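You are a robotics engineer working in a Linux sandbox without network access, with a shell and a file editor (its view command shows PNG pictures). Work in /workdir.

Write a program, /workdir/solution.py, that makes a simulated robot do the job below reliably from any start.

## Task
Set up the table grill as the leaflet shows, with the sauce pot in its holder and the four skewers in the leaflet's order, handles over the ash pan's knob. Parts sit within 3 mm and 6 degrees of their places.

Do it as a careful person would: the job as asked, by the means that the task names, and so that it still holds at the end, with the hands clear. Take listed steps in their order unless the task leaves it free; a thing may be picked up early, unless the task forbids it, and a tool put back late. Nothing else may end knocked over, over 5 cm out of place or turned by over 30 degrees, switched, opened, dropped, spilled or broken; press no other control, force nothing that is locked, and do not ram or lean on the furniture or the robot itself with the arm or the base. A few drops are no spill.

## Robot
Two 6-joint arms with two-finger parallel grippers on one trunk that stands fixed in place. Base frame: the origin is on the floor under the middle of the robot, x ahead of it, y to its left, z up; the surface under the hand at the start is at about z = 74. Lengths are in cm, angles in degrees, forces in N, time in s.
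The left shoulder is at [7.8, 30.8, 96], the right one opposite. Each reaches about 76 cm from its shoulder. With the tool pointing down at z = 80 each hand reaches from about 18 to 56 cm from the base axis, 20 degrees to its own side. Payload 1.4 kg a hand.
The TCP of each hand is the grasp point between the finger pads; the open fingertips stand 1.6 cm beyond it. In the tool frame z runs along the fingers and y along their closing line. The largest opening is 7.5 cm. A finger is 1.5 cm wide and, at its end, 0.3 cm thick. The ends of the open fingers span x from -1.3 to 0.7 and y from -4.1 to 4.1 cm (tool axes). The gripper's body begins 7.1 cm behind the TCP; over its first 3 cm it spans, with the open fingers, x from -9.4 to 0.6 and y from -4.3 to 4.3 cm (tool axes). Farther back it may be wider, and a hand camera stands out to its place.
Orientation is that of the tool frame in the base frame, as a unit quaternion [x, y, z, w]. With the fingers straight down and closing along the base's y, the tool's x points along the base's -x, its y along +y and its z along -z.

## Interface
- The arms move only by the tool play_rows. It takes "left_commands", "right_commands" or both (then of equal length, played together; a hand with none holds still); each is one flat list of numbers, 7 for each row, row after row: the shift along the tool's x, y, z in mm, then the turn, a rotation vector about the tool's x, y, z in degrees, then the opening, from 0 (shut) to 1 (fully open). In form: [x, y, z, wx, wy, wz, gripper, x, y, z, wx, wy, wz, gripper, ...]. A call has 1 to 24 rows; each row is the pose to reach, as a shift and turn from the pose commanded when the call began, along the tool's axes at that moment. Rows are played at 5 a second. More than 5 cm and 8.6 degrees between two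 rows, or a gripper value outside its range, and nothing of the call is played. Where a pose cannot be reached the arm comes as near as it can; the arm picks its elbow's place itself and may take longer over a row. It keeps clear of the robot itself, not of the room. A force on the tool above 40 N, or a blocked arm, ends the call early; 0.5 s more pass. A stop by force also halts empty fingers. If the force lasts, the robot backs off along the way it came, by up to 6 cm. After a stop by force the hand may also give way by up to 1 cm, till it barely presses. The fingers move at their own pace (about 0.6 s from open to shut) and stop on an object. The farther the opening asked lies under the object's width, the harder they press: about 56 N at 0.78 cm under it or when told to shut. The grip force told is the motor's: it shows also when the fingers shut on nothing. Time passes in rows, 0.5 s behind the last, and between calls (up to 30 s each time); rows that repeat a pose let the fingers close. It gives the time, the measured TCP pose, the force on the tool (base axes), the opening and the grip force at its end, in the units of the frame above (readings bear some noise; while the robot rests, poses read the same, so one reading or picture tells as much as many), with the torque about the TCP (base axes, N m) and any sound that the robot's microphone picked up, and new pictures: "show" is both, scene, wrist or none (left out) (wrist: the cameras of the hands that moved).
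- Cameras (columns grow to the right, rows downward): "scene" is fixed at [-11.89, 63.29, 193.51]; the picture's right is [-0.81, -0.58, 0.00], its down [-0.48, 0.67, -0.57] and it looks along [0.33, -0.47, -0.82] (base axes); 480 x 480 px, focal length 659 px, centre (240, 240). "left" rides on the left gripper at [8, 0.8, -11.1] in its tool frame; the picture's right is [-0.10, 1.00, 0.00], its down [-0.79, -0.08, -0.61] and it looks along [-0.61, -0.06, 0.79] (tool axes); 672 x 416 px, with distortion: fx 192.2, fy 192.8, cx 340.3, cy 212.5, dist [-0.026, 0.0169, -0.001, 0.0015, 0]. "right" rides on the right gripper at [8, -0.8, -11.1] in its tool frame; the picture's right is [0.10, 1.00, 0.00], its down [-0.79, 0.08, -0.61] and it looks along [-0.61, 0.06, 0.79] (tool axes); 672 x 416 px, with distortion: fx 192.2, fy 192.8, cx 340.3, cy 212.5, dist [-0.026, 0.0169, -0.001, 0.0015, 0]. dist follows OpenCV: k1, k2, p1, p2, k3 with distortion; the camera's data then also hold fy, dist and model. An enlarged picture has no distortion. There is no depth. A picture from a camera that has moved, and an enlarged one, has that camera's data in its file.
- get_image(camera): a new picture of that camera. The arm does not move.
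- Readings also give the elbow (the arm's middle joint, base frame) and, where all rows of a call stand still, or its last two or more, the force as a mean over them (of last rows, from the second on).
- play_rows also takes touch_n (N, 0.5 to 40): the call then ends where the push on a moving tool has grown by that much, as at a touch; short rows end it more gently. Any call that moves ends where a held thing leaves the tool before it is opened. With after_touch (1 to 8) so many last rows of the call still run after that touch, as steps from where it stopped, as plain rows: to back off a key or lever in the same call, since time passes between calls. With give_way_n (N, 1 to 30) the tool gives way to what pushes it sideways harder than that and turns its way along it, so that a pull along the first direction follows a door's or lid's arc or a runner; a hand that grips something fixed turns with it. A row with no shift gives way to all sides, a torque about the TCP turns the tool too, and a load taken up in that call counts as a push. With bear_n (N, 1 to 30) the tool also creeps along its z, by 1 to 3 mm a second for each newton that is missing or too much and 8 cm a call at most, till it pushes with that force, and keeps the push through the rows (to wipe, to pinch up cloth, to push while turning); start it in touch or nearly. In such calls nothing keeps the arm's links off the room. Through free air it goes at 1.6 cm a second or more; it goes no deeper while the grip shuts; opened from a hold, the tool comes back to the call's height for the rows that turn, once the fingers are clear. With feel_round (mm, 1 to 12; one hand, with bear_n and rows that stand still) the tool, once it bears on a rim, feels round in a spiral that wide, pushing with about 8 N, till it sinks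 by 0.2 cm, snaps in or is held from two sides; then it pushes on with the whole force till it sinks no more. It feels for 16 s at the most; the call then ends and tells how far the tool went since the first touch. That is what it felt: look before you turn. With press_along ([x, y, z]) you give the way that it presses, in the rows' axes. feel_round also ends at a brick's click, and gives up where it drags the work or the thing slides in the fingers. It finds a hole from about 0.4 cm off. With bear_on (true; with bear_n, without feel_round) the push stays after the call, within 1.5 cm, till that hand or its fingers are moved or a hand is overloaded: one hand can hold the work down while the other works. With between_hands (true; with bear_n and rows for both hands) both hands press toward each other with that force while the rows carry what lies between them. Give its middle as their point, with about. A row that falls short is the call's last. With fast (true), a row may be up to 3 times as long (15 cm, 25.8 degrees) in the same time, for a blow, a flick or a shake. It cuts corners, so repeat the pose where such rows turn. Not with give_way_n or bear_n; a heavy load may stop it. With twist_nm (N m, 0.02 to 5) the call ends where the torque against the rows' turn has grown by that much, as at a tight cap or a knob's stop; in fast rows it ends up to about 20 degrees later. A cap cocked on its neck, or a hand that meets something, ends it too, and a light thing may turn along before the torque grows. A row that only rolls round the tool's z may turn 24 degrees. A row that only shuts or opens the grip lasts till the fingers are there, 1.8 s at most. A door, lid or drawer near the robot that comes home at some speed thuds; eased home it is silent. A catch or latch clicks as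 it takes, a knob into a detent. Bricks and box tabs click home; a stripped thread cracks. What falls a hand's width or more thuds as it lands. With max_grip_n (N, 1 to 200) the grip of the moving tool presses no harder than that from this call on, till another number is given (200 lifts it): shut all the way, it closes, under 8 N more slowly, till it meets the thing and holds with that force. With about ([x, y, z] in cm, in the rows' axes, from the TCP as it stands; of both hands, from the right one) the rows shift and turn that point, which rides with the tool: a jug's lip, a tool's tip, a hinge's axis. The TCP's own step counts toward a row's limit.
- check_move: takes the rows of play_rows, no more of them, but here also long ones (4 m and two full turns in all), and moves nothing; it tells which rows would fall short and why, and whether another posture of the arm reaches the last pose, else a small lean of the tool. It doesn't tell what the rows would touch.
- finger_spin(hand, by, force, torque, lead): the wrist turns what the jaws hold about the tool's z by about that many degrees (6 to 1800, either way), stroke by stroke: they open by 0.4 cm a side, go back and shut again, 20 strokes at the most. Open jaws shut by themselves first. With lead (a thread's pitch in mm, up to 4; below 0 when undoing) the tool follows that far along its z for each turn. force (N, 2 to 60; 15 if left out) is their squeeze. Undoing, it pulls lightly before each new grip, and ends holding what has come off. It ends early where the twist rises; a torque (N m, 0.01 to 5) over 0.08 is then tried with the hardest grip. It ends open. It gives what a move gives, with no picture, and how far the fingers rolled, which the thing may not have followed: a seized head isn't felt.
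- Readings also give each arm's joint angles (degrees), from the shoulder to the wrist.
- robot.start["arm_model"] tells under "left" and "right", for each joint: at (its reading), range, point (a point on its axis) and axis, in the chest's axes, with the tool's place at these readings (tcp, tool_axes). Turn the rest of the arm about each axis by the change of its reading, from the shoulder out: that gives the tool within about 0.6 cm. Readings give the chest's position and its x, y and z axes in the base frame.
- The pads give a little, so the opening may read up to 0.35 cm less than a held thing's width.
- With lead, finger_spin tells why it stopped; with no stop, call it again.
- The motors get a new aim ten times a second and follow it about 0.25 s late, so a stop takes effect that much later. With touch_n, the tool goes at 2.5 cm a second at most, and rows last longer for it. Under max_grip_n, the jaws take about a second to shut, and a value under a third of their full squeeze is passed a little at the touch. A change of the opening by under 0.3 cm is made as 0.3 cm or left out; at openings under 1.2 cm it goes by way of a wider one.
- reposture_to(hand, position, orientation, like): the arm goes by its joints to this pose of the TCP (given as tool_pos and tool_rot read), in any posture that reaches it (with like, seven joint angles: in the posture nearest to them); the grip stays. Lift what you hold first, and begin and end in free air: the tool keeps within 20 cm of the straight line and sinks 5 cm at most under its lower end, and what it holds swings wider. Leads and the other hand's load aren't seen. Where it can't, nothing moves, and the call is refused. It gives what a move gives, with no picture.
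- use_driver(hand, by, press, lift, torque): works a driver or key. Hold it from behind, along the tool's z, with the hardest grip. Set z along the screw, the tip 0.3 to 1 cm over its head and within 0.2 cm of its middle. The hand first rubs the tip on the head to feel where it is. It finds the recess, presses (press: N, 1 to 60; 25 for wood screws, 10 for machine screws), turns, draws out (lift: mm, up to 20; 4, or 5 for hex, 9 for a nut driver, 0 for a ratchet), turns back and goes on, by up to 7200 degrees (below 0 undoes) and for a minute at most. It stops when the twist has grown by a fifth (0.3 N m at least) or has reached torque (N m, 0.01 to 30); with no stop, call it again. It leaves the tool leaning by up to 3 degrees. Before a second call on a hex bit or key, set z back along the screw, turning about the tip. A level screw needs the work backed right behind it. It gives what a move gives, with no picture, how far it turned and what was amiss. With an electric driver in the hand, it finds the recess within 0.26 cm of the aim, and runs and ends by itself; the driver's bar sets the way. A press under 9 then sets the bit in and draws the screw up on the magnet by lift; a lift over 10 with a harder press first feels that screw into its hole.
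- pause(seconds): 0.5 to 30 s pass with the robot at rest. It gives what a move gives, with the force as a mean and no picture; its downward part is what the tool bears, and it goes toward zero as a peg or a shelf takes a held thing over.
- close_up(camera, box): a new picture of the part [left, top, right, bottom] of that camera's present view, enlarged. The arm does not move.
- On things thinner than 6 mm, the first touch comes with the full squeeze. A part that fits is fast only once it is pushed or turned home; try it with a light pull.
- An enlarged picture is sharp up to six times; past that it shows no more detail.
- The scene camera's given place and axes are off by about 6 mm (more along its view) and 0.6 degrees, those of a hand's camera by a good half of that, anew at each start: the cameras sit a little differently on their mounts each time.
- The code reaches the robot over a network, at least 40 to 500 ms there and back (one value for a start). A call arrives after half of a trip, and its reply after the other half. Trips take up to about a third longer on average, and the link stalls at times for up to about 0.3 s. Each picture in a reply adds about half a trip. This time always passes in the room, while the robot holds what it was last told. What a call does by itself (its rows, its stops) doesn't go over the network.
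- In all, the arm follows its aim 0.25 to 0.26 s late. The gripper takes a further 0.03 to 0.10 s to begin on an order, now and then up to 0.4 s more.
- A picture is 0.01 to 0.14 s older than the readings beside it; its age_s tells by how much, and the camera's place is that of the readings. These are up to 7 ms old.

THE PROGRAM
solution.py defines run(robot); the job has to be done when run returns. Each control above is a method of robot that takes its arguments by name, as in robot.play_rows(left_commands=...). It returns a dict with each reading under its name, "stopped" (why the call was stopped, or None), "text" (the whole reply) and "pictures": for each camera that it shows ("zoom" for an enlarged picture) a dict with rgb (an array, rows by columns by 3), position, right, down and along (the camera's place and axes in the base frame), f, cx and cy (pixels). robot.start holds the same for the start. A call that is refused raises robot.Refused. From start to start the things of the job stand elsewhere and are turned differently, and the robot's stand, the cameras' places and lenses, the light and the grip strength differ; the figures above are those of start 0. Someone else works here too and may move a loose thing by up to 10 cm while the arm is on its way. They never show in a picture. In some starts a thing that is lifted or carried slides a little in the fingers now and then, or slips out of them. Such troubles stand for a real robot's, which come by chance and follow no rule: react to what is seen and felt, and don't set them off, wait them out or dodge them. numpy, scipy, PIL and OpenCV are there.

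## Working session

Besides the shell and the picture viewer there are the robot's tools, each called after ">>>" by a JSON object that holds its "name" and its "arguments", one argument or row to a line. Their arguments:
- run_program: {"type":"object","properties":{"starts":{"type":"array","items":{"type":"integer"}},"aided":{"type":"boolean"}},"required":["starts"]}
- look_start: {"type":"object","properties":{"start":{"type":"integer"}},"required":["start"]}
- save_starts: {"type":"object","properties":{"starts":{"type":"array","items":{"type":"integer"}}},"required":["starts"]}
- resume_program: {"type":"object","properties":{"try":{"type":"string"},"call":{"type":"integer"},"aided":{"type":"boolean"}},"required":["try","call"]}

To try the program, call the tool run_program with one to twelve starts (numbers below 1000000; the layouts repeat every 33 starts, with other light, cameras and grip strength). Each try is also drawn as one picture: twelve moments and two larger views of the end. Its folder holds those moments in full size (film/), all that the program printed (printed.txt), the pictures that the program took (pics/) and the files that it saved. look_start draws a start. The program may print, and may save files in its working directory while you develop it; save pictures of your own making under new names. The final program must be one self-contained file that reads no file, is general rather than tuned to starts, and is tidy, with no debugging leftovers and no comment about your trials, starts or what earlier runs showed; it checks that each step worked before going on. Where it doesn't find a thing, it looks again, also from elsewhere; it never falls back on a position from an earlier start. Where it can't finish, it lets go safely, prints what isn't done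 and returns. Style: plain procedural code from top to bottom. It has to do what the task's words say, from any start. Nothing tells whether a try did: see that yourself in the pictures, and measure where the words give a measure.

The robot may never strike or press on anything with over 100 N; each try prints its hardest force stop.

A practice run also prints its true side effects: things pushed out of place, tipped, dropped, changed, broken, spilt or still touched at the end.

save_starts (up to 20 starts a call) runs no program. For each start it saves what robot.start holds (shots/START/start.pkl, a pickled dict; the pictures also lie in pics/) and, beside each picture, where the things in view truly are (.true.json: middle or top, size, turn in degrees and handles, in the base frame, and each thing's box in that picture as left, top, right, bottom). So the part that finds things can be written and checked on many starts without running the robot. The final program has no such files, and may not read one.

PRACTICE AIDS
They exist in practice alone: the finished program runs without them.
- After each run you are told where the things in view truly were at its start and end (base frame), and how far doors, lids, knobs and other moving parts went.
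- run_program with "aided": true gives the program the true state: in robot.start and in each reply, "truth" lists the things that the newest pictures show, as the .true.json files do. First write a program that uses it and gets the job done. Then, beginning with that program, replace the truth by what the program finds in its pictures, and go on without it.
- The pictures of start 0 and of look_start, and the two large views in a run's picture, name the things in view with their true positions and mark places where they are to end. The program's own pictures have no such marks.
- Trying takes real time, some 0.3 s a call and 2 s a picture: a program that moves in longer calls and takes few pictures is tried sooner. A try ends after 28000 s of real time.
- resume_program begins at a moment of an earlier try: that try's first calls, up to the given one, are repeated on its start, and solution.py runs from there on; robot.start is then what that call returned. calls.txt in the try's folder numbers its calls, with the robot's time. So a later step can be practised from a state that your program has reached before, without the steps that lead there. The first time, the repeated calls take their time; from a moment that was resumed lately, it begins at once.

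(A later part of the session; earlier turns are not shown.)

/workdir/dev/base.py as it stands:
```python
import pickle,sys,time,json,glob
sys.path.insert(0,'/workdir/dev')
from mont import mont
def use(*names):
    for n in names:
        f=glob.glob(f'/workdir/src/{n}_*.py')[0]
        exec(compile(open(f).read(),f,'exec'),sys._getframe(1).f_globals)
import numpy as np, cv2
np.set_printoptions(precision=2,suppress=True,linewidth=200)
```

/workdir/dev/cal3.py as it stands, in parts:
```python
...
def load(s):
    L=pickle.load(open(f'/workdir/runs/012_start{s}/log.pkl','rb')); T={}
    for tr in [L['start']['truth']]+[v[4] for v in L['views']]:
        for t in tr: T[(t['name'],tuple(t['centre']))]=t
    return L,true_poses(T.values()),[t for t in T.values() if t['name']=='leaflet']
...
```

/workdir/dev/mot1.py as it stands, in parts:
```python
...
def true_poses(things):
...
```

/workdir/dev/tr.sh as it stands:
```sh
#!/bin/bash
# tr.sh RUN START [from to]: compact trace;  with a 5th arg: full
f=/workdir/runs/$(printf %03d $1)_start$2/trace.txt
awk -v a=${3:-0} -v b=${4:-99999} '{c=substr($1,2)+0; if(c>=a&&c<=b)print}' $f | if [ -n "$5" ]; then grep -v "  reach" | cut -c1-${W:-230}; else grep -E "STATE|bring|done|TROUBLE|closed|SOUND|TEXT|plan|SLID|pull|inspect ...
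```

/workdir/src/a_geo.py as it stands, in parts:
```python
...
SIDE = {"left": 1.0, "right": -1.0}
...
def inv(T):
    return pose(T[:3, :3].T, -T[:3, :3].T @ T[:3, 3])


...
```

View /workdir/view/a.png

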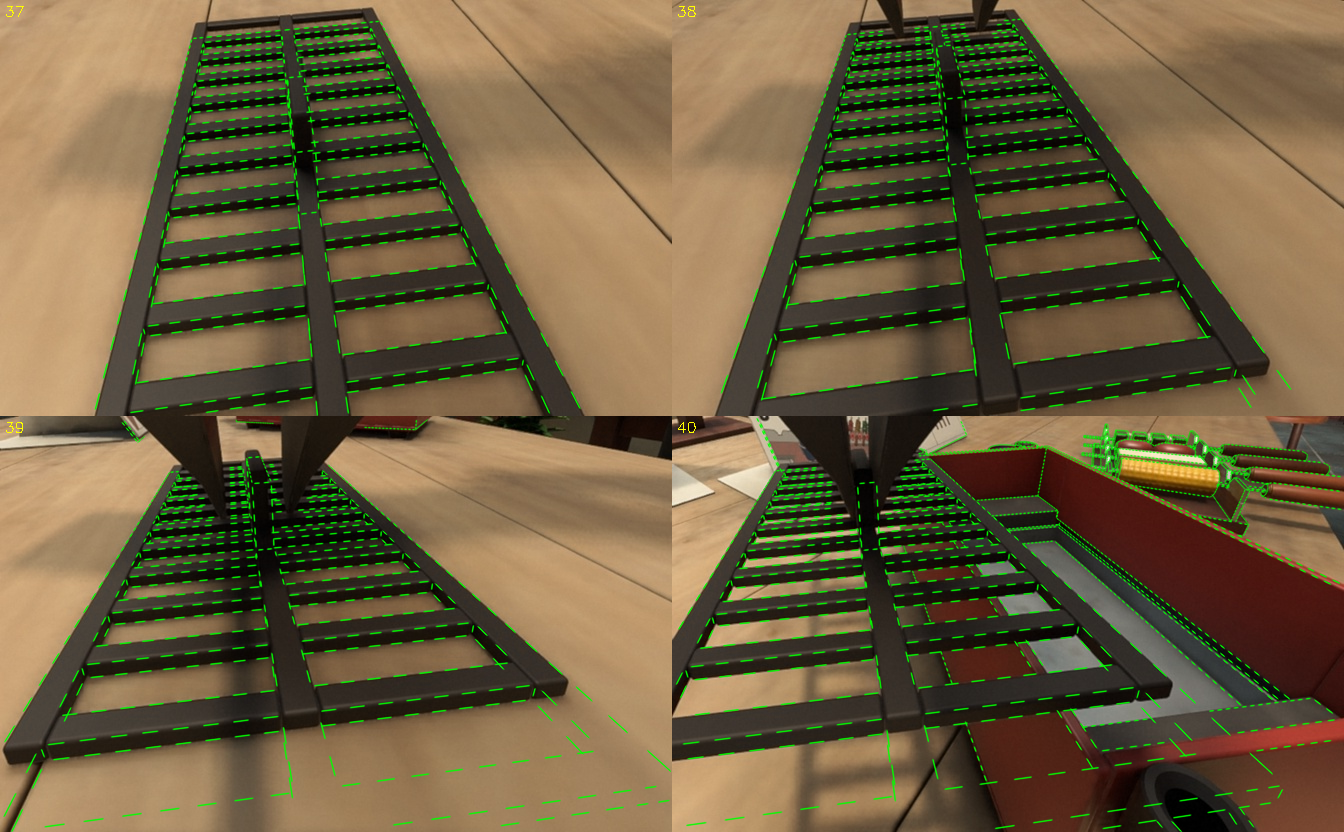

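```bash
cd /workdir/dev; cat > lean.py <<'E'
from lib import *
run=int(sys.argv[1])
for s in sys.argv[2:]:
  last=None
  for n in range(1,250):
    try: st,v,tr=pickle.load(open(f'/workdir/runs/{run:03d}_start{s}/look{n}.pkl','rb'))
    except: break
    W=true_poses(tr)
    if 'grill' not in W: continue
    P=lambda t:(inv(W['grill'])@np.r_[t['centre'],1])[:3]
    r=sorted((round(P(t)[1]),t['tilt']) for t in tr if 'notched' in t['name'] and np.linalg.norm(P(t)[:2])<8 and t['centre'][2]<84.3)
    h=[k for k,h in st['on'].items() if h in SIDE]
    if r!=last and r: print(s,n,r,h,[(P(t),t['tilt']) for t in tr if h and t['name'].startswith(h[0])]); last=r
E
./py lean.py 27 16 8 28 | sed 's/array//'; ./tr.sh 27 16 | grep -v STATE | cut -c1-110 | sed -n 8,40p; grep -h LEAN ../runs/027*/trace.txt | wc -l;  grep LEAN ../runs/027*/trace.txt | cut -c12-130 | head -30
```

```text
16 50 [(-5, 0)] ['first rail'] []
16 60 [(-5, 0), (5, 0)] [] []
16 75 [(-5, 4), (5, 0)] ['sausage'] [(([-7.37, -3.41, 12.  ]), 2)]
16 76 [(-5, 0), (5, 0)] [] []
16 80 [(-5, 5), (5, 4)] ['sausage'] [(([-7.19, -3.5 , 12.1 ]), 0)]
8 43 [(-5, 0)] ['first rail'] []
8 53 [(-5, 0), (5, 0)] [] []
8 85 [(-5, 0), (5, 2)] ['pepper'] [(([ 2.36, -3.52, 12.1 ]), 2)]
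28 77 [(-5, 0)] [] []
28 84 [(-5, 0), (5, 0)] ['second rail'] []
28 108 [(-5, 0), (5, 8)] ['maize'] [(([-2.18, -3.22, 18.9 ]), 1)]
28 113 [(-5, 0), (5, 7)] ['maize'] [(([-2.23, -3.54, 12.3 ]), 1)]
28 118 [(-5, 2), (5, 7)] [] []
28 119 [(-5, 7), (5, 7)] [] []
28 121 [(-5, 7), (5, 1)] ['maize'] [(([18.96, 36.73, 11.5 ]), 1)]
28 139 [(-5, 7), (5, 0)] ['maize'] [(([-2.72, -3.39, 14.  ]), 7)]
[78 227 293] closed ash pan 3.55 [ 0.02  0.08 -0.02  0.06  0.2  -0.1 ]
[113 292 373] done ash pan [ 0.06 -3.47  0.01  0.01]
[129 326 401] done ash pan [ 0.09 -0.    0.    0.09]
[129 326 402] bring grate 8.62 left 15 False
[148 381 440] closed grate 3.98 [-0.21 -0.03 -0.14  0.11 -0.31 -0.01]
[165 421 479] done grate None
[165 421 479] bring grate 1.44 left 10 True
[181 462 511] closed grate 0.78 [ 0.06  0.    0.04 -0.05 -0.11 -0.17]
[218 537 606] done grate [0.07 0.01 0.09 0.1 ]
[218 537 606] bring first rail 1.28 left 15 True
[230 566 630] closed first rail 0.29 [-0.16  0.11  0.04 -0.13 -0.24 -0.1 ]
[270 635 747] TROUBLE the first rail does not go into its place
[272 643 755] bring first rail 2.58 left 15 True
[297 684 809] done first rail [0.05 0.02 0.06 0.78]
[297 684 809] bring second rail 1.47 left 16 True
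[309 712 829] closed second rail 0.29 [-0.04  0.    0.04 -0.12  0.02 -0.25]
[343 780 913] done second rail [0.06 0.05 0.01 0.18]
[343 780 913] bring pot 0.50 right 17 True
[357 820 937] closed pot 4.74 [-0.04  0.1  -0.08 -0.16 -0.2  -0.05]
[383 872 999] done pot [0.04 0.08 0.12 1.93]
[389 884 1009] inspected ash p [ 0.16 -0.03  0.01  0.06] grate [0.05 0.01 0.08 0.19] first [0.15 0.04 0.08 0.1
[389 884 1009] bring sausage 0.80 right 21 True
[401 914 1032] closed sausage 1.48 [-0.03 -0.1  -0.17  0.24 -0.15  0.05]
[429 968 1099] done sausage [-0.06  0.38  0.03  0.55]
[443 994 1120] closed sausage 1.48 [-0.08  0.01  0.07 -0.09  0.03  0.03]
[456 1016 1145] done sausage [0.03 0.01 0.03 0.27]
[471 1044 1168] closed sausage 1.48 [-0.    0.12  0.16  0.14 -0.1  -0.06]
[493 1090 1217] done first rail [-0.01 -0.17  0.06  5.69]
[493 1090 1217] bring sausage 0.00 right 20 True
[506 1118 1240] closed sausage 1.48 [-0.05 -0.   -0.05 -0.19 -0.06  0.11]
[535 1174 1307] done sausage [0.04 0.   0.05 0.26]
[535 1174 1307] bring maize 0.00 right 20 True
[547 1200 1326] closed maize 1.48 [-0.19 -0.03  0.11  0.15 -0.04  0.27]
13
_start16/trace.txt:[422 957 1087]   LEAN first rail [0.52 0.51 0.3  0.56] [-0.    0.15  0.07  5.1   0.    0.  ]
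_start16/trace.txt:[429 968 1098]   LEAN first rail [0.51 0.75 0.32 0.27] [ 0.    0.    0.03  0.04  0.   -0.  ]
_start16/trace.txt:[449 1005 1134]   LEAN first rail [0.49 0.48 0.21 0.59] [-0.    0.15  0.08  5.67 -0.01  0.02]
_start16/trace.txt:[569 1244 1379]   LEAN second rail [0.44 0.44 0.29 0.38] [ 0.01 -0.   -0.   -1.39  0.    0.02]
_start16/trace.txt:[574 1254 1390]   LEAN second rail [0.42 0.43 0.34 0.4 ] [ 0.01 -0.   -0.   -1.44  0.    0.02]
_start16/trace.txt:[581 1265 1400]   LEAN second rail [0.42 0.44 0.27 0.41] [ 0.   -0.   -0.01 -0.88 -0.01  0.01]
_start16/trace.txt:[660 1427 1556]   LEAN second rail [0.45 0.46 0.13 0.38] [-0.   -0.   -0.03  0.51 -0.02 -0.01]
_start28/trace.txt:[635 1428 1505]   LEAN second rail [0.57 0.52 0.64 0.32] [-0.   -0.14  0.01 -8.7  -0.   -0.  ]
_start28/trace.txt:[707 1574 1669]   LEAN second rail [0.42 0.53 0.49 0.36] [-0.    0.    0.   -0.41  0.01  0.02]
_start28/trace.txt:[786 1750 1861]   LEAN first rail [0.63 0.55 0.19 0.65] [ 0.    0.15  0.02  7.06  0.01 -0.02]
_start29/trace.txt:[625 1406 1495]   LEAN second rail [0.53 0.56 0.12 0.31] [-0.   -0.    0.03  0.87 -0.01  0.  ]
_start29/trace.txt:[629 1412 1505]   LEAN second rail [0.54 0.54 0.18 0.18] [-0.   -0.    0.02  0.1  -0.    0.01]
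_start6/trace.txt:[499 1133 1225]   LEAN first rail [0.63 0.71 0.33 0.44] [-0.    0.    0.05  1.82 -0.    0.  ]
```

```bash
cd /workdir/dev; grep -v "register" /workdir/runs/027_start16/trace.txt | awk '{c=substr($1,2)+0; if(c>=401&&c<=510 || c>=230&&c<=262)print}' | sed 's/corr.*\*grill/grill/' | cut -c1-190
```

```text
[230 566 630] closed first rail 0.29 [-0.16  0.11  0.04 -0.13 -0.24 -0.1 ]
[238 586 660] look 38 lr grill 0.71/5493 *first 0.74/3623  | first rail true [-0.87 -4.6  14.8 ] err [0.01 0.04 0.05] yaw 0.4 tilt 3 est 2.8
[239 592 667]   reach [1.41 1.53] [-0.72  1.06 -0.99]
[242 592 671] look 39 lr grill 0.68/5819 *first 0.74/3602 peppe 0.44/649  | first rail true [-1.46 -5.08 12.2 ] err [-0.02  0.    0.09] yaw 0.1 tilt 3 est 3.1
[242 592 671] home grill first rail 3.25 [1.5  1.53]
[243 598 679]   reach [1.55 1.47] [-0.85  1.11 -0.87]
[246 598 683] look 40 lr grill 0.68/6275 *first 0.78/3571 peppe 0.42/454  | first rail true [-1.6  -5.12 10.3 ] err [ 0.02 -0.02  0.1 ] yaw 0.2 tilt 4 est 3.5
[246 598 683] home grill first rail 1.25 [1.6  1.48]
[247 604 690]   reach [1.56 1.93] [-0.76  1.19 -1.3 ]
[250 604 694] look 41 lr grill 0.69/5771 *first 0.76/3639 peppe 0.45/644  | first rail true [-1.47 -5.3  11.9 ] err [-0.02  0.08  0.02] yaw 0.2 tilt 4 est 3.6
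[250 604 694] home grill first rail 3.25 [1.52 1.99]
[251 610 702]   reach [1.6  1.15] [-0.86  1.18 -0.55]
[254 610 705] look 42 lr grill 0.67/5873 *first 0.78/3572 peppe 0.41/463  | first rail true [-1.6  -5.34 10.7 ] err [0.05 0.   0.06] yaw 0.0 tilt 3 est 3.5
[254 610 705] home grill first rail 1.25 [1.61 1.11]
[255 616 712]   reach [1.54 2.11] [-0.87  1.08 -1.49]
[258 616 716] look 43 lr grill 0.69/5671 *first 0.76/3612 peppe 0.43/633  | first rail true [-1.47 -5.3  11.7 ] err [-0.03  0.04  0.09] yaw 0.1 tilt 4 est 3.6
[258 616 716] home grill first rail 3.25 [1.53 2.1 ]
[259 622 723]   reach [1.56 1.11] [-0.91  1.1  -0.53]
[262 622 726] look 44 lr grill 0.67/5933 *first 0.78/3578 peppe 0.40/455  | first rail true [-1.6  -5.34 10.6 ] err [0.05 0.04 0.11] yaw 0.1 tilt 3 est 3.4
[262 622 726] home grill first rail 1.25 [1.6  1.16]
[401 914 1032] closed sausage 1.48 [-0.03 -0.1  -0.17  0.24 -0.15  0.05]
[409 934 1056] look 72 rl grill 0.73/5816 *sausa 0.52/1986 peppe 0.45/919  | sausage true [-7.02 -3.6  19.1 ] err [ 0.23 -0.02  0.03] yaw 0.2 tilt 1 est 1.5
[410 941 1062]   reach [0.1 0.1] [-0.09 -0.01  0.08]
[413 941 1065] look 73 rl grill 0.75/5706 *sausa 0.53/2025 peppe 0.37/375  | sausage true [-7.37 -3.63 14.7 ] err [0.17 0.05 0.04] yaw -0.0 tilt 2 est 0.1
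[413 941 1065] home grill sausage 2.80 [0.11 0.15]
[414 948 1071]   reach [0.21 0.56] [0.14 0.15 0.35]
[415 951 1075]   reach [0.07 0.07] [ 0.04  0.04 -0.05]
[418 951 1078] look 74 rl grill 0.77/5629 *sausa 0.53/1989 peppe 0.39/598  | sausage true [-7.42 -3.5  12.5 ] err [ 0.22  0.02 -0.  ] yaw 0.9 tilt 2 est 0.2
[418 951 1078] home grill sausage 0.80 [0.03 0.14]
[419 957 1084]   reach [0.07 0.15] [ 0.03  0.03 -0.13]
[422 957 1087]   LEAN first rail [0.52 0.51 0.3  0.56] [-0.    0.15  0.07  5.1   0.    0.  ]
[422 957 1088] look 75 rl grill 0.76/5574 *sausa 0.50/1932 peppe 0.39/571  | sausage true [-7.37 -3.41 12.  ] err [0.19 0.03 0.06] yaw 0.7 tilt 2 est 0.1
[422 957 1088] home grill sausage 0.35 [0.11 0.1 ]
[429 968 1098]   LEAN first rail [0.51 0.75 0.32 0.27] [ 0.    0.    0.03  0.04  0.   -0.  ]
[429 968 1099] look 76 rl grill 0.75/6581 *sausa 0.71/2711 peppe 0.41/529  | sausage true [-7.32 -3.1  11.7 ] err [0.02 0.01 0.14] yaw 0.5 tilt 0 est 0.3
[429 968 1099] done sausage [-0.06  0.38  0.03  0.55]
[429 968 1099] STATE sausage
[434 978 1106] look 77 rl corr 0.11 0.3 *sausa 0.73/2813 peppe 0.41/895 
[435 985 1110]   reach [0.12 0.09] [-0.11  0.02  0.08]
[438 985 1112] look 78 rl corr 0.05 0.1 *sausa 0.74/2901 peppe 0.40/563 
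[438 985 1112] home sausage None 3.60 [0.17 0.12]
[439 991 1115]   reach [0.1  0.07] [-0.06 -0.07  0.06]
[442 991 1118] look 79 rl corr 0.02 0.1 *sausa 0.72/2783 peppe 0.38/490 
[442 991 1118] home sausage None 0 [0.08 0.07]
[443 994 1120] closed sausage 1.48 [-0.08  0.01  0.07 -0.09  0.03  0.03]
[444 998 1124]   reach [0.21 0.24] [-0.2  -0.03 -0.12]
[445 1001 1127]   reach [0.11 0.16] [-0.05 -0.08 -0.12]
[446 1005 1131]   reach [0.07 0.06] [-0.04  0.01 -0.05]
[449 1005 1134]   LEAN first rail [0.49 0.48 0.21 0.59] [-0.    0.15  0.08  5.67 -0.01  0.02]
[449 1005 1135] look 80 rl grill 0.76/5703 secon 0.41/1220 *sausa 0.71/2015 peppe 0.37/489  | sausage true [-7.19 -3.5  12.1 ] err [0.04 0.03 0.05] yaw -0.0 tilt 0 est 0.1
[449 1005 1135] home grill sausage 0.35 [0.06 0.01]
[456 1016 1145] look 81 rl grill 0.75/6259 secon 0.41/1453 *sausa 0.73/2865 peppe 0.37/479  | sausage true [-7.19 -3.5  11.8 ] err [0.02 0.05 0.04] yaw -0.1 tilt 0 est 0.3
[456 1016 1145] done sausage [0.03 0.01 0.03 0.27]
[456 1016 1145] STATE first rail
[461 1024 1151] look 82 rl corr 0.06 0.1 secon 0.45/1866 *sausa 0.72/2864 peppe 0.41/922 
[462 1031 1155]   reach [0.2  0.23] [-0.1  -0.16 -0.2 ]
[465 1031 1157] look 83 rl corr 0.07 0.2 secon 0.43/1214 *sausa 0.73/2926 peppe 0.38/525 
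[465 1031 1157] home sausage None 3.60 [0.11 0.22]
[466 1037 1161]   reach [0.27 0.27] [-0.19 -0.18 -0.24]
[467 1041 1163]   reach [0.05 0.17] [0.04 0.01 0.16]
[470 1041 1166] look 84 rl corr 0.08 0.3 secon 0.33/973 *sausa 0.72/2762 maize 0.50/241 peppe 0.35/455 
[470 1041 1166] home sausage None 0 [0.12 0.18]
[471 1044 1168] closed sausage 1.48 [-0.    0.12  0.16  0.14 -0.1  -0.06]
[478 1063 1188] look 85 r corr 0.09 0.9 *skewe 0.66/3738 *sausa 0.80/930  | sausage true [ 1.86 -3.45 10.8 ] err [ 0.12 -0.09 -0.01] yaw 0.1 tilt 1 est 1.2
[479 1069 1193]   reach [0.09 0.04] [-0.06  0.06  0.03]
[481 1069 1195] look 86 r corr 0.07 0.4 *skewe 0.68/3436 *sausa 0.76/876  | sausage true [ 2.17 -3.5   6.1 ] err [ 0.13 -0.    0.01] yaw 0.0 tilt 0 est 0.5
[481 1069 1195] home skewer rest sausage 2.80 [0.11 0.09]
[482 1074 1200]   reach [0.09 0.1 ] [0.03 0.08 0.05]
[484 1074 1202] look 87 r corr 0.04 0.1 *skewe 0.63/3082 *sausa 0.71/827  | sausage true [ 2.26 -3.39  4.3 ] err [ 0.05 -0.03 -0.08] yaw -0.1 tilt 0 est 0.3
[484 1074 1202] home skewer rest sausage 0.80 [0.11 0.16]
[485 1079 1207]   reach [0.03 0.05] [-0.   -0.01  0.04]
[487 1079 1209] look 88 r corr 0.03 0.1 *skewe 0.64/2968 *sausa 0.69/828  | sausage true [ 2.37 -3.47  3.7 ] err [ 0.04 -0.05 -0.01] yaw -0.2 tilt 0 est 0.1
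[487 1079 1209] home skewer rest sausage 0.35 [0.07 0.04]
[493 1090 1217] look 89 r corr 0.06 0.2 *skewe 0.63/3492 *sausa 0.71/1498  | skewer rest true [-2.37  0.02 -1.  ] err [-0.04 -0.01 -0.03] yaw 0.3 tilt 0 est 0.6
[493 1090 1217] done first rail [-0.01 -0.17  0.06  5.69]
[493 1090 1217] STATE first rail
[493 1090 1217] STATE sausage
[493 1090 1217] bring sausage 0.00 right 20 True
[497 1097 1223] look 90 r corr 0.07 0.2 grate 0.35/266 *sausa 0.69/1492 
[498 1103 1226]   reach [0.47 0.2 ] [-0.44  0.15 -0.17]
[499 1107 1228]   reach [0.32 0.11] [ 0.31 -0.06  0.09]
[500 1110 1231]   reach [0.19 0.01] [-0.1   0.14  0.01]
[502 1110 1233] look 91 r corr 0.05 0.2 *sausa 0.72/1479 
[502 1110 1233] home sausage None 3.60 [0.15 0.04]
[503 1116 1236]   reach [0.07 0.04] [ 0.   -0.07 -0.04]
[505 1116 1239] look 92 r corr 0.06 0.2 *sausa 0.67/1549 
[505 1116 1239] home sausage None 0 [0.05 0.06]
[506 1118 1240] closed sausage 1.48 [-0.05 -0.   -0.05 -0.19 -0.06  0.11]
```

```bash
cd /workdir/dev; ./tr.sh 27 28 | grep -v STATE | cut -c1-130 | head -64; cat > /tmp/a.py <<'E'
from lib import *
for n in range(100,109):
    st,v,tr=pickle.load(open(f'/workdir/runs/027_start28/look{n}.pkl','rb'))
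    print(n,v['hand'],[(t['name'][:7],t['centre'],t['tilt']) for t in tr if 'notched' in t['name'] or 'maize' in t['name']])
E
./py /tmp/a.py
```

```text
[25 53 179] plan 7 [ 46.04   1.09  74.     0.     0.   -86.71] [('ash pan', 'left'), ('grate', 'left')]
[39 119 220] closed ash pan 3.55 [ 0.05  0.06 -0.15 -0.17  0.16 -0.41]
[75 201 299] closed grate 3.97 [-0.24 -0.02  0.01  0.07 -0.29  0.02]
[81 216 317]   SLID grate [0.28 0.61 0.31 0.48] [ 1.   -0.01  0.76  0.1  -9.61 -0.34]
[84 222 324]   SLID grate [0.39 0.75 0.44 0.31] [ 0.49 -0.03  0.25  0.41  0.06  0.18]
[112 290 378] closed grill 0.38 [-0.05  0.13  0.2  -0.27  0.29 -0.  ]
[129 331 424] done ash pan None
[129 331 427] plan 8 [  39.06    1.36   74.     -0.     -0.   -152.49] []
[146 363 453] closed grill 0.38 [-0.17 -0.08 -0.1   0.13 -0.13 -0.07]
[169 421 521] done ash pan None
[176 436 535] plan 1 [  38.96    2.55   74.     -0.     -0.   -152.63] []
[176 436 536] bring ash pan 6.22 left 1 False
[192 483 570] closed ash pan 3.55 [ 0.07  0.03 -0.04  0.08 -0.2   0.35]
[193 483 574] TEXT ['stopped in row 11 (left hand): the held thing left the tool; the commanded pose is now the measured one']
[193 486 574] TROUBLE the left arm was stopped: stopped in row 11 (left hand): the held thing left the tool; the commanded pose is
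[200 501 591] plan 1 [  38.91    2.66   74.     -0.     -0.   -152.53] []
[200 501 592] bring ash pan 6.94 left 0 False
[212 532 616] closed ash pan 3.55 [-0.18 -0.09  0.13 -0.2  -0.26  0.24]
[229 569 655] done ash pan None
[229 569 658] plan 1 [  38.9     2.59   74.     -0.     -0.   -151.95] []
[229 569 658] bring ash pan 0.00 left 6 True
[242 604 682] closed ash pan 3.55 [-0.01 -0.16 -0.09  0.32 -0.2   0.04]
[279 674 760] done ash pan [-0.01 -3.6   0.    0.01]
[296 709 788] done ash pan [-0.19 -0.03  0.    0.18]
[296 709 788] bring grate 3.26 left 11 True
[310 744 811] closed grate 0.78 [-0.15  0.15 -0.1  -0.32 -0.35  0.17]
[319 767 837]   SLID grate [0.4  0.64 0.4  0.4 ] [-0.23 -0.01  0.87  0.31 -3.28 -0.28]
[358 838 910] done grate [-0.21  0.    0.07  0.08]
[379 876 938] closed grate 0.78 [ 0.05 -0.09 -0.04  0.05 -0.1   0.02]
[408 924 1005] done grate [-0.13  0.07  0.06  0.29]
[408 924 1005] bring first rail 0.40 left 13 True
[420 950 1024] closed first rail 0.29 [ 0.05  0.07  0.21 -0.15  0.08  0.  ]
[453 1009 1097] done first rail [0.08 0.11 0.07 1.71]
[453 1009 1097] bring second rail 1.16 left 14 True
[467 1042 1121] closed second rail 0.29 [-0.   -0.11  0.03  0.1  -0.16  0.02]
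[475 1061 1146]   SLID second rail [0.62 0.67 0.56 0.41] [ 0.22 -0.01  0.3   0.05 -1.26 -0.04]
[497 1099 1197] done second rail [0.04 0.13 0.1  2.01]
[497 1099 1197] bring pot 0.00 right 44 True
[515 1155 1237] closed pot 4.62 [ 0.09 -0.05 -0.08 -0.21  0.11 -0.02]
[542 1206 1300] done pot [-0.02  0.05  0.1   1.09]
[552 1234 1321] inspected ash p [-0.21 -0.01  0.01  0.11] grate [-0.12  0.05  0.09  0.27] first [0.   0.04 0.05 0.28] secon [-0.07
[552 1234 1321] bring sausage 1.39 right 18 True
[578 1303 1381] closed sausage 1.47 [-0.67 -0.18  0.15  0.39 -1.38 -0.81]
[609 1364 1453] done sausage [-0.16 -0.04 -0.03  1.12]
[609 1364 1453] bring maize 3.72 right 13 True
[628 1413 1488] closed maize 1.50 [-0.05 -0.03 -0.13  0.18  0.26 -0.1 ]
[670 1488 1578] done maize [ 0.05 -0.1  -0.02  0.04]
[699 1550 1643] closed maize 1.47 [-0.24  0.01  0.1   0.24 -0.33  0.26]
[707 1574 1669]   SLID maize [0.53 0.53 0.59 0.37] [ 0.05  0.03 -0.74 -0.01 -3.61  0.05]
[720 1603 1702]   SLID maize [0.63 0.69 0.66 0.66] [-0.02  0.02 -0.04 -0.01 -6.51  0.03]
[723 1609 1709]   SLID maize [0.62 0.69 0.69 0.62] [ 0.04  0.01  0.07 -0.02 -7.92  0.04]
[733 1633 1739]   SLID maize [0.67 0.75 0.67 0.68] [-0.26  0.03  0.75 -0.04  5.7  -0.  ]
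[773 1719 1832] TROUBLE the maize does not go into its place
[775 1726 1837] bring maize 4.07 right 18 True
[786 1750 1861]   SLID maize [0.66 0.68 0.76 0.7 ] [-0.11  0.    0.03  0.02  6.13 -0.04]
[808 1788 1900] done maize [-0.17  0.03  0.03  0.82]
[827 1833 1929] closed maize 1.49 [-0.04  0.01 -0.07 -0.02 -0.04  0.08]
[859 1900 1991] done first rail [-0.03  0.21  0.01  7.03]
[876 1936 2019] closed sausage 1.47 [-0.2  -0.    0.14  0.18 -0.43  0.14]
[884 1960 2043]   SLID sausage [0.47 0.52 0.46 0.46] [ 0.34  0.02 -0.94  0.   -0.36  0.03]
[896 1988 2073]   SLID sausage [0.6  0.63 0.67 0.61] [-0.06  0.02 -0.03 -0.02 -9.49  0.09]
[915 2029 2129]   SLID sausage [0.62 0.69 0.67 0.64] [-0.05  0.01  0.3  -0.04 -5.8   0.09]
[927 2055 2167]   SLID sausage [0.72 0.77 0.74 0.73] [-0.06  0.03  0.6  -0.09 -5.19  0.1 ]
[927 2055 2167] TROUBLE the sausage does not go into its place
100 right [('notched', [41.3, -1.9, 84.0], 0), ('notched', [36.5, 6.9, 84.0], 0), ('maize s', [57.0, -20.1, 75.4], 1)]
101 right [('notched', [41.3, -1.9, 84.0], 0), ('notched', [36.5, 6.9, 84.0], 0), ('maize s', [57.0, -20.1, 75.4], 1)]
102 right [('notched', [41.3, -1.9, 84.0], 0), ('notched', [36.6, 6.9, 84.0], 0), ('maize s', [57.0, -20.1, 75.4], 1)]
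103 right [('notched', [41.3, -1.9, 84.0], 0), ('notched', [36.7, 7.0, 84.0], 0), ('maize s', [57.0, -20.1, 75.4], 1)]
104 right [('notched', [41.3, -1.9, 84.0], 0), ('notched', [36.7, 7.0, 84.0], 0), ('maize s', [57.0, -20.1, 75.4], 1)]
105 right [('notched', [41.3, -1.9, 84.0], 0), ('notched', [36.7, 7.0, 84.0], 0), ('maize s', [57.0, -20.1, 75.4], 1)]
106 right [('notched', [41.3, -1.9, 84.0], 0), ('notched', [36.7, 7.0, 84.0], 0), ('maize s', [57.0, -20.1, 75.4], 1)]
107 right [('notched', [41.3, -1.9, 84.0], 0), ('notched', [36.7, 7.0, 84.0], 0), ('maize s', [57.0, -20.1, 75.4], 1)]
108 right [('notched', [41.1, -1.7, 84.0], 8), ('notched', [36.7, 7.0, 84.0], 0), ('maize s', [39.3, 6.4, 92.9], 1)]
```

View /workdir/runs/027_start28/film.png

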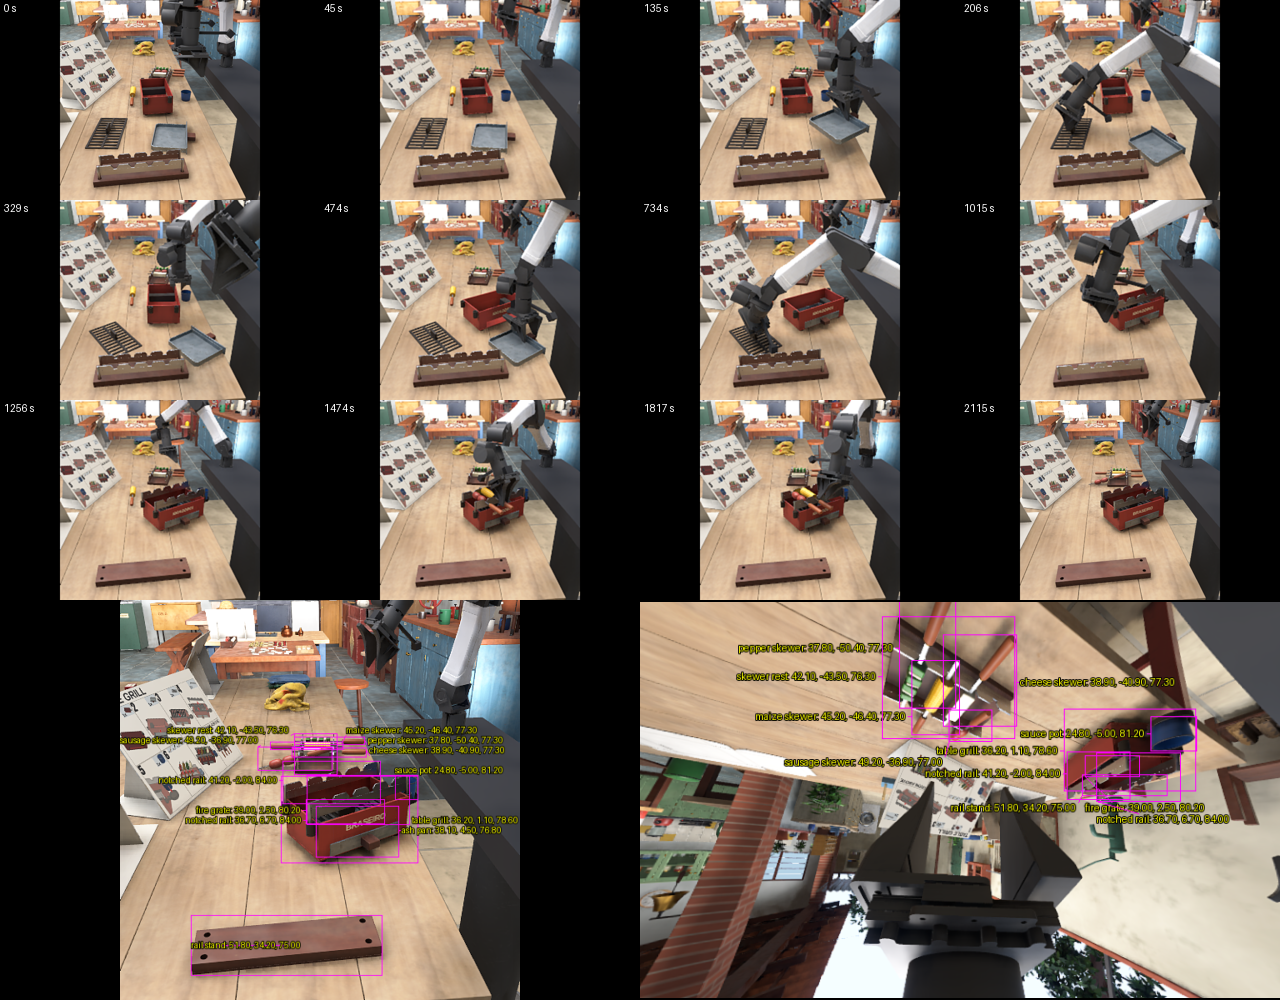

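```bash
cd /workdir; ls; wc -l src/*; cat dev/build.py; cat dev/py; cat dev/ed.py
```

```text
__pycache__
dev
pics
runs
shots
solution.py
src
start0
view
    75 src/a_geo.py
    80 src/b_shape.py
   117 src/c_things.py
   214 src/d_fit.py
    92 src/e_arm.py
   307 src/f_see.py
   340 src/g_plan.py
   140 src/h_move.py
   280 src/i_look.py
   325 src/j_work.py
   170 src/z_run.py
  2140 total
import glob,sys,re
final='final' in sys.argv
parts=[open(f).read().strip('\n') for f in sorted(glob.glob('/workdir/src/*.py'))]
extra=[a for a in sys.argv[1:] if a.endswith('.py')]
s='\n\n\n'.join(parts)+'\n'
if final: s=''.join(l for l in s.splitlines(True) if 'TRACE' not in l)
else: s+='\n\n'+open('/workdir/dev/trace.py').read()+''.join('\n'+open(f).read() for f in extra)
s=re.sub(r'\n{4,}','\n\n\n',s)
compile(s,'s','exec');open('/workdir/solution.py','w').write(s);print(len(s.splitlines()),'lines')
#!/bin/bash
cd /workdir/dev; OMP_NUM_THREADS=1 PYTHONPATH=/workdir/dev:$PYTHONPATH exec python3 "$@"
def sub(p,*pairs):
    import glob
    p=glob.glob('/workdir/src/'+p+'_*.py')[0] if len(p)==1 else p
    s=open(p).read()
    for a,b in pairs:
        assert a in s,(p,a)
        s=s.replace(a,b)
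    open(p,'w').write(s)
def cut(p,a,b,new):
    import glob
    p=glob.glob('/workdir/src/'+p+'_*.py')[0]
    s=open(p).read();i=s.index(a);j=s.index(b,i+1) if b else len(s)
    open(p,'w').write(s[:i]+new+s[j:])
```

```bash
cd /workdir; cat src/a_geo.py src/b_shape.py src/c_things.py
```

```text
import itertools
from types import SimpleNamespace

import cv2
import numpy as np
from scipy.sparse import csr_matrix
from scipy.sparse.csgraph import dijkstra
from scipy.spatial.transform import Rotation

TABLE = 74.0
SIDE = {"left": 1.0, "right": -1.0}
OTHER = {"left": "right", "right": "left"}
UP = np.array([0.0, 0.0, 1.0])


# ---------------------------------------------------------------- poses (4 x 4 matrices; cm, degrees)

def pose(R=None, p=(0, 0, 0)):
    T = np.eye(4)
    if R is not None:
        T[:3, :3] = R
    T[:3, 3] = p
    return T


def shift(x, y, z):
    return pose(p=(x, y, z))


def spin(axis, degrees):
    c, s = np.cos(np.radians(degrees)), np.sin(np.radians(degrees))
    i, j = (axis + 1) % 3, (axis + 2) % 3
    T = np.eye(4)
    T[i, i], T[i, j], T[j, i], T[j, j] = c, -s, s, c
    return T


def flat(x, y, yaw, z=TABLE):
    return shift(x, y, z) @ spin(2, yaw)


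def inv(T):
    return pose(T[:3, :3].T, -T[:3, :3].T @ T[:3, 3])


def carry(T, points):
    return np.asarray(points, float) @ T[:3, :3].T + T[:3, 3]


def to_six(T):
    return np.r_[T[:3, 3], Rotation.from_matrix(T[:3, :3]).as_rotvec(degrees=True)]


def from_six(v):
    return pose(Rotation.from_rotvec(np.array(v[3:], float), degrees=True).as_matrix(), v[:3])


def gap(A, B):
    """Distance and angle between two poses."""
    v = to_six(inv(A) @ B)
    return np.linalg.norm(v[:3]), np.linalg.norm(v[3:])


def yaw_of(T):
    return np.degrees(np.arctan2(T[1, 0], T[0, 0]))


def unit(v):
    return v / np.maximum(np.linalg.norm(v, axis=-1, keepdims=True), 1e-9)


def blend(A, B, t):
    return A @ from_six(to_six(inv(A) @ B) * t)


# ---------------------------------------------------------------- shapes, made of convex prisms

def prism(outline, a, b, axis=2, scale=1.0):
    """A convex outline drawn out from a to b along an axis; its far end may be scaled."""
    outline = np.array(outline, float)
    far = outline.mean(0) + (outline - outline.mean(0)) * scale
    return np.array([np.insert(outline, axis, a, 1), np.insert(far, axis, b, 1)])


def box(x0, x1, y0, y1, z0, z1):
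    return prism([(x0, y0), (x1, y0), (x1, y1), (x0, y1)], z0, z1)


def rod(u, v, radius, a, b, axis=2, scale=1.0, sides=20):
    t = np.arange(sides) * 2 * np.pi / sides
    return prism(np.c_[u + radius * np.cos(t), v + radius * np.sin(t)], a, b, axis, scale)


def wall(p, q, thick, z0, z1):
    """An upright wall on the left of the line from p to q."""
    p, q = np.array(p, float), np.array(q, float)
    n = unit(np.array([p[1] - q[1], q[0] - p[0]])) * thick
    return prism([p, q, q + n, p + n], z0, z1)


def faces_of(solid):
    low, high = solid
    normals = np.cross(np.roll(low, -1, 0) - low, high - low)
    caps = [np.cross(end[1] - end[0], end[2] - end[0]) for end in solid]
    normals, anchors = unit(np.vstack([normals, caps])), np.vstack([low, low[0], high[0]])
    normals *= np.sign(np.sum(normals * (anchors - solid.mean((0, 1))), 1))[:, None]
    return np.c_[normals, -np.sum(normals * anchors, 1)]


def depth_outside(shape, points):
    """How far points lie outside a shape (never more than the true distance; below 0 inside)."""
    side = points @ shape["planes"][:, :3].T + shape["planes"][:, 3]
    return np.maximum.reduceat(side, shape["starts"], 1).min(1)


def hull(solids):
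    planes = [faces_of(s) for s in solids]
    corners = np.vstack([s.reshape(-1, 3) for s in solids])
    middle = (corners.min(0) + corners.max(0)) / 2
    return {"planes": np.vstack(planes), "starts": np.cumsum([0] + [len(p) for p in planes[:-1]]), "corners": corners,
            "middle": middle, "radius": np.linalg.norm(corners - middle, axis=1).max()}


def make_shape(parts, rings=(), step=0.35):
    """parts: (colour, solid) pairs; rings: solids of which only the top outline shows, like the mouth of a hole."""
    shape = hull([solid for _, solid in parts])
    rows = []
    for colour, solid in list(parts) + [("", r) for r in rings]:
        normals, n = faces_of(solid)[:, :3], solid.shape[1]
        for i in range(n):
            j = (i + 1) % n
            edges = [(solid[1, i], solid[1, j], normals[i], normals[n + 1])]
            if colour:
                edges += [(solid[0, i], solid[0, j], normals[i], normals[n]),
                          (solid[0, j], solid[1, j], normals[i], normals[j])]
            for a, b, n1, n2 in edges:
                length = np.linalg.norm(b - a)
                count = int(np.ceil(length / step - 1e-6))
                for t in (np.arange(count) + 0.5) / count:
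                    rows.append(np.r_[a + (b - a) * t, unit(b - a), n1 if colour else n2, n2, length / count,
                                      not colour or n1 @ n2 < 0.8])
    rows = np.array(rows)
    p, n1, n2 = rows[:, :3], rows[:, 6:9], rows[:, 9:12]
    along1, along2 = unit(n2 - n1 * np.sum(n1 * n2, 1)[:, None]), unit(n1 - n2 * np.sum(n1 * n2, 1)[:, None])
    buried = depth_outside(shape, p + 0.03 * unit(n1 + n2)) < 0
    covered1 = depth_outside(shape, p + 0.03 * (n1 - along1)) < 0
    covered2 = depth_outside(shape, p + 0.03 * (n2 - along2)) < 0
    rows[covered1, 6:9], rows[covered2, 9:12] = n2[covered1], n1[covered2]
    rows = rows[np.where(buried, covered1 != covered2, ~(covered1 | covered2))]
    shape.update(points=rows[:, :3], runs=rows[:, 3:6], n1=rows[:, 6:9], n2=rows[:, 9:12], lengths=rows[:, 12],
                 sharp=rows[:, 13] > 0, parts=parts, bulk=[solid for _, solid in parts],
                 outline=rows[:, 12] @ np.maximum(rows[:, 13], 0.15) / 2)
    return shape


# ---------------------------------------------------------------- the things of the job, each in its own frame

def grill_shape():
    """Origin on the table under the box; x toward the pot's holder, the slot for the ash pan on the -y side."""
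    parts = [("red", box(-11, 11, -6.5, 6.5, 1.12, 1.4)), ("red", box(-11, 11, 6.13, 6.5, 1.4, 9.2)),
             ("red", box(-7.75, 7.75, -6.5, -6.13, 3.88, 9.2)),
             ("black", rod(16, 0, 2.8, 4.6, 5.72, sides=28)), ("black", box(11, 13.4, -0.97, 0.97, 4.1, 4.8))]
    rings = [rod(16, 0, 2.52, 4.6, 5.72, sides=28)]
    for s in (-1, 1):
        parts += [("red", box(s * 10.63, s * 11, -6.13, 6.13, 1.4, 9.2)), ("red", box(s * 7.75, s * 11, -6.5, -6.13, 1.4, 9.2)),
                  ("black", box(s * 7.75, s * 10.63, -6.13, 6.13, 1.4, 4.58))]
        parts += [("black", rod(s * 11.8, y, 0.9, 6.66, 9.2, sides=16)) for y in (-5, 5)]
        rings += [rod(s * 11.8, y, 0.63, 6.66, 9.2, sides=12) for y in (-5, 5)]
    return make_shape(parts, rings)


def pan_shape():
    """Origin at the foot of the front plate's back; the tray runs along +y, the knob along -y."""
    rim = [(-7.55, 0), (7.55, 0), (7.55, 11.1), (6.65, 12), (-6.65, 12), (-7.55, 11.1)]
    parts = [("steel", box(-8.4, 8.4, -0.3, 0, 0, 2.8)), ("steel", prism(rim, 0, 0.35)),
             ("brown", box(-1.28, 1.28, -3.28, -0.3, 0.6, 2.4))]
    return make_shape(parts + [("steel", wall(rim[i - 1], rim[i], 0.26, 0.35, 1.78)) for i in range(6)])


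def grate_shape():
    parts = [("black", box(-9.65, 9.65, -0.37, 0.37, 0, 0.42)), ("black", box(-1.95, 1.95, -0.35, 0.35, 0.42, 3.18))]
    for s in (-1, 1):
        parts += [("black", box(-10.2, 10.2, s * 5.05, s * 5.8, 0, 0.42)), ("black", box(s * 9.65, s * 10.2, -5.05, 5.05, 0, 0.42))]
    parts += [("black", box(x - 0.28, x + 0.28, -5.05, 5.05, 0, 0.42)) for x in 1.805 * np.arange(-4.5, 5)]
    return make_shape(parts, step=0.6)


def notched_plate(half, foot, top, y):
    """The solids of an upright plate with four notches for skewers."""
    floor = top - 1.42
    solids = [prism([(-half, foot), (half, foot), (half, floor), (-half, floor)], y - 0.15, y + 0.15, 1)]
    for k in range(5):
        a, b = (k - 2.5) * 4.8, (k - 1.5) * 4.8
        outline = [(a + 0.5, floor), (a + 0.5, top - 0.77), (a + 1.09, top)] if k else [(-half, floor), (-half, top)]
        outline += [(b - 1.09, top), (b - 0.5, top - 0.77), (b - 0.5, floor)] if k < 4 else [(half, top), (half, floor)]
        solids.append(prism(outline, y - 0.15, y + 0.15, 1))
    return [("mirror", solid) for solid in solids]


def rail_shape():
    """Origin midway between the lower ends of its two pins."""
    return make_shape(notched_plate(11.8, 2.82, 5.98, 0) + [("mirror", solid) for x in (-11.8, 11.8) for solid in
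                      (rod(x, 0, 0.38, 0.4, 6, sides=12), rod(x, 0, 0.38, 0.4, 0, scale=0.5, sides=12))])


def stand_shape():
    holes = [rod(x, y, 0.52, 0, 2, sides=12) for x in (-11.8, 11.8) for y in (-2.2, 2.2)]
    return make_shape([("brown", box(-13.5, 13.5, -3.4, 3.4, 0, 2))], holes)


def rest_shape():
    return make_shape([("brown", box(-11.38, 11.38, -6, 6, 0, 1.25))]
                      + notched_plate(11.38, 1.25, 4.57, -5) + notched_plate(11.38, 1.25, 4.57, 5))


def pot_shape():
    return make_shape([("blue", rod(0, 0, 2.1, 0, 4.35, scale=2.47 / 2.1, sides=32))])


def skewer_shape(food):
    """Origin in the middle of the food; the blade lies flat and points along +y."""
    parts = [("handle", rod(0, 0, 0.8, -14.13, -7.9, 1, sides=16)), ("mirror", box(-0.35, 0.35, -7.5, 7.6, -0.07, 0.07))]
    parts += [("handle", rod(0, 0, 0.8, a, b, 1, 0.75, sides=16)) for a, b in ((-14.13, -14.53), (-7.9, -7.5))]
    if food == "maize":
        parts.append(("yellow", rod(0, 0, 1.45, -3.92, 3.92, 1, sides=16)))
    if food == "cheese":
        parts.append(("cream", box(-1.3, 1.3, -3.88, 3.88, -0.9, 0.9)))
    if food == "pepper":
        parts += [("green", box(-1.15, 1.15, y - 0.72, y + 0.72, -1.15, 1.15)) for y in 2.06 * np.arange(-1.5, 2)]
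    if food == "sausage":
        for y in (-1.95, 1.95):
            parts += [("red", rod(0, 0, 1.37, y - 1.05, y + 1.05, 1, sides=16))]
            parts += [("red", rod(0, 0, 1.37, y + s * 1.05, y + s * 1.94, 1, 0.63, sides=16)) for s in (-1, 1)]
    return make_shape(parts)


BOARD = shift(0, -9.65, 0) @ spin(0, -28)


def leaflet_shape():
    """Origin under the middle of its easel; the board faces -y, and BOARD is the frame of its printed face."""
    shape = make_shape([("paper", carry(BOARD, box(-21, 21, 0, 0.3, 0, 29.7)))], step=0.8)
    shape["bulk"] = [box(-21, 21, 2.33 * k - 9.65, 9.65, 0, 4.4 * k + 4.4) for k in range(6)]
    return shape


FOODS = ("sausage", "maize", "pepper", "cheese")
SLOTS = (-7.2, -2.4, 2.4, 7.2)
RAILS = ("first rail", "second rail")
SHAPES = {"grill": grill_shape(), "ash pan": pan_shape(), "grate": grate_shape(), "rail stand": stand_shape(),
          "skewer rest": rest_shape(), "pot": pot_shape(), "leaflet": leaflet_shape(), **{name: rail_shape() for name in RAILS},
          **{food: skewer_shape(food) for food in FOODS}}


def finger_solids(opening, grow=0.0):
    """The two fingers in the tool's frame; each cut gives z, the front's x, the back's x and the thickness."""
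    cuts = [(1.55 + grow, 0.52, -0.65, 0.25), (0.6, 0.52, -1.56, 0.45), (-1, 0.62, -2.65, 0.6), (-2.5, 0.79, -3.57, 0.98),
            (-4, 0.94, -4.59, 1.45), (-5.5, 1.1, -7.1, 1.9), (-6.9, 1.1, -10, 2.7)]
    inner, solids = opening / 2 - grow, []
    for s in (-1, 1):
        rings = [[(front + grow, s * inner, z), (back - grow, s * inner, z), (back - grow, s * (inner + 0.2 + 2 * grow), z),
                  (front + grow, s * (inner + thick + 2 * grow), z)] for z, front, back, thick in cuts]
        solids += [np.array(rings[i:i + 2]) for i in range(len(cuts) - 1)]
    return solids


def hand_solids(opening, grow=0.0):
    return finger_solids(opening, grow) + [box(-9.6, 1.0, -4.5, 4.5, -9.3, -6.9), rod(-4.4, 0, 3.2, -27, -9.3, sides=8)]


CAMERA_SOLIDS = [box(7.7, 9.9, -2, 2, -13.2, -11), box(-1.5, 7.7, -1.2, 1.2, -13.2, -11.6)]
FINGERTIPS = make_shape([("black", solid) for k, solid in enumerate(finger_solids(7.5)) if k % 6 < 4], step=0.2)
```

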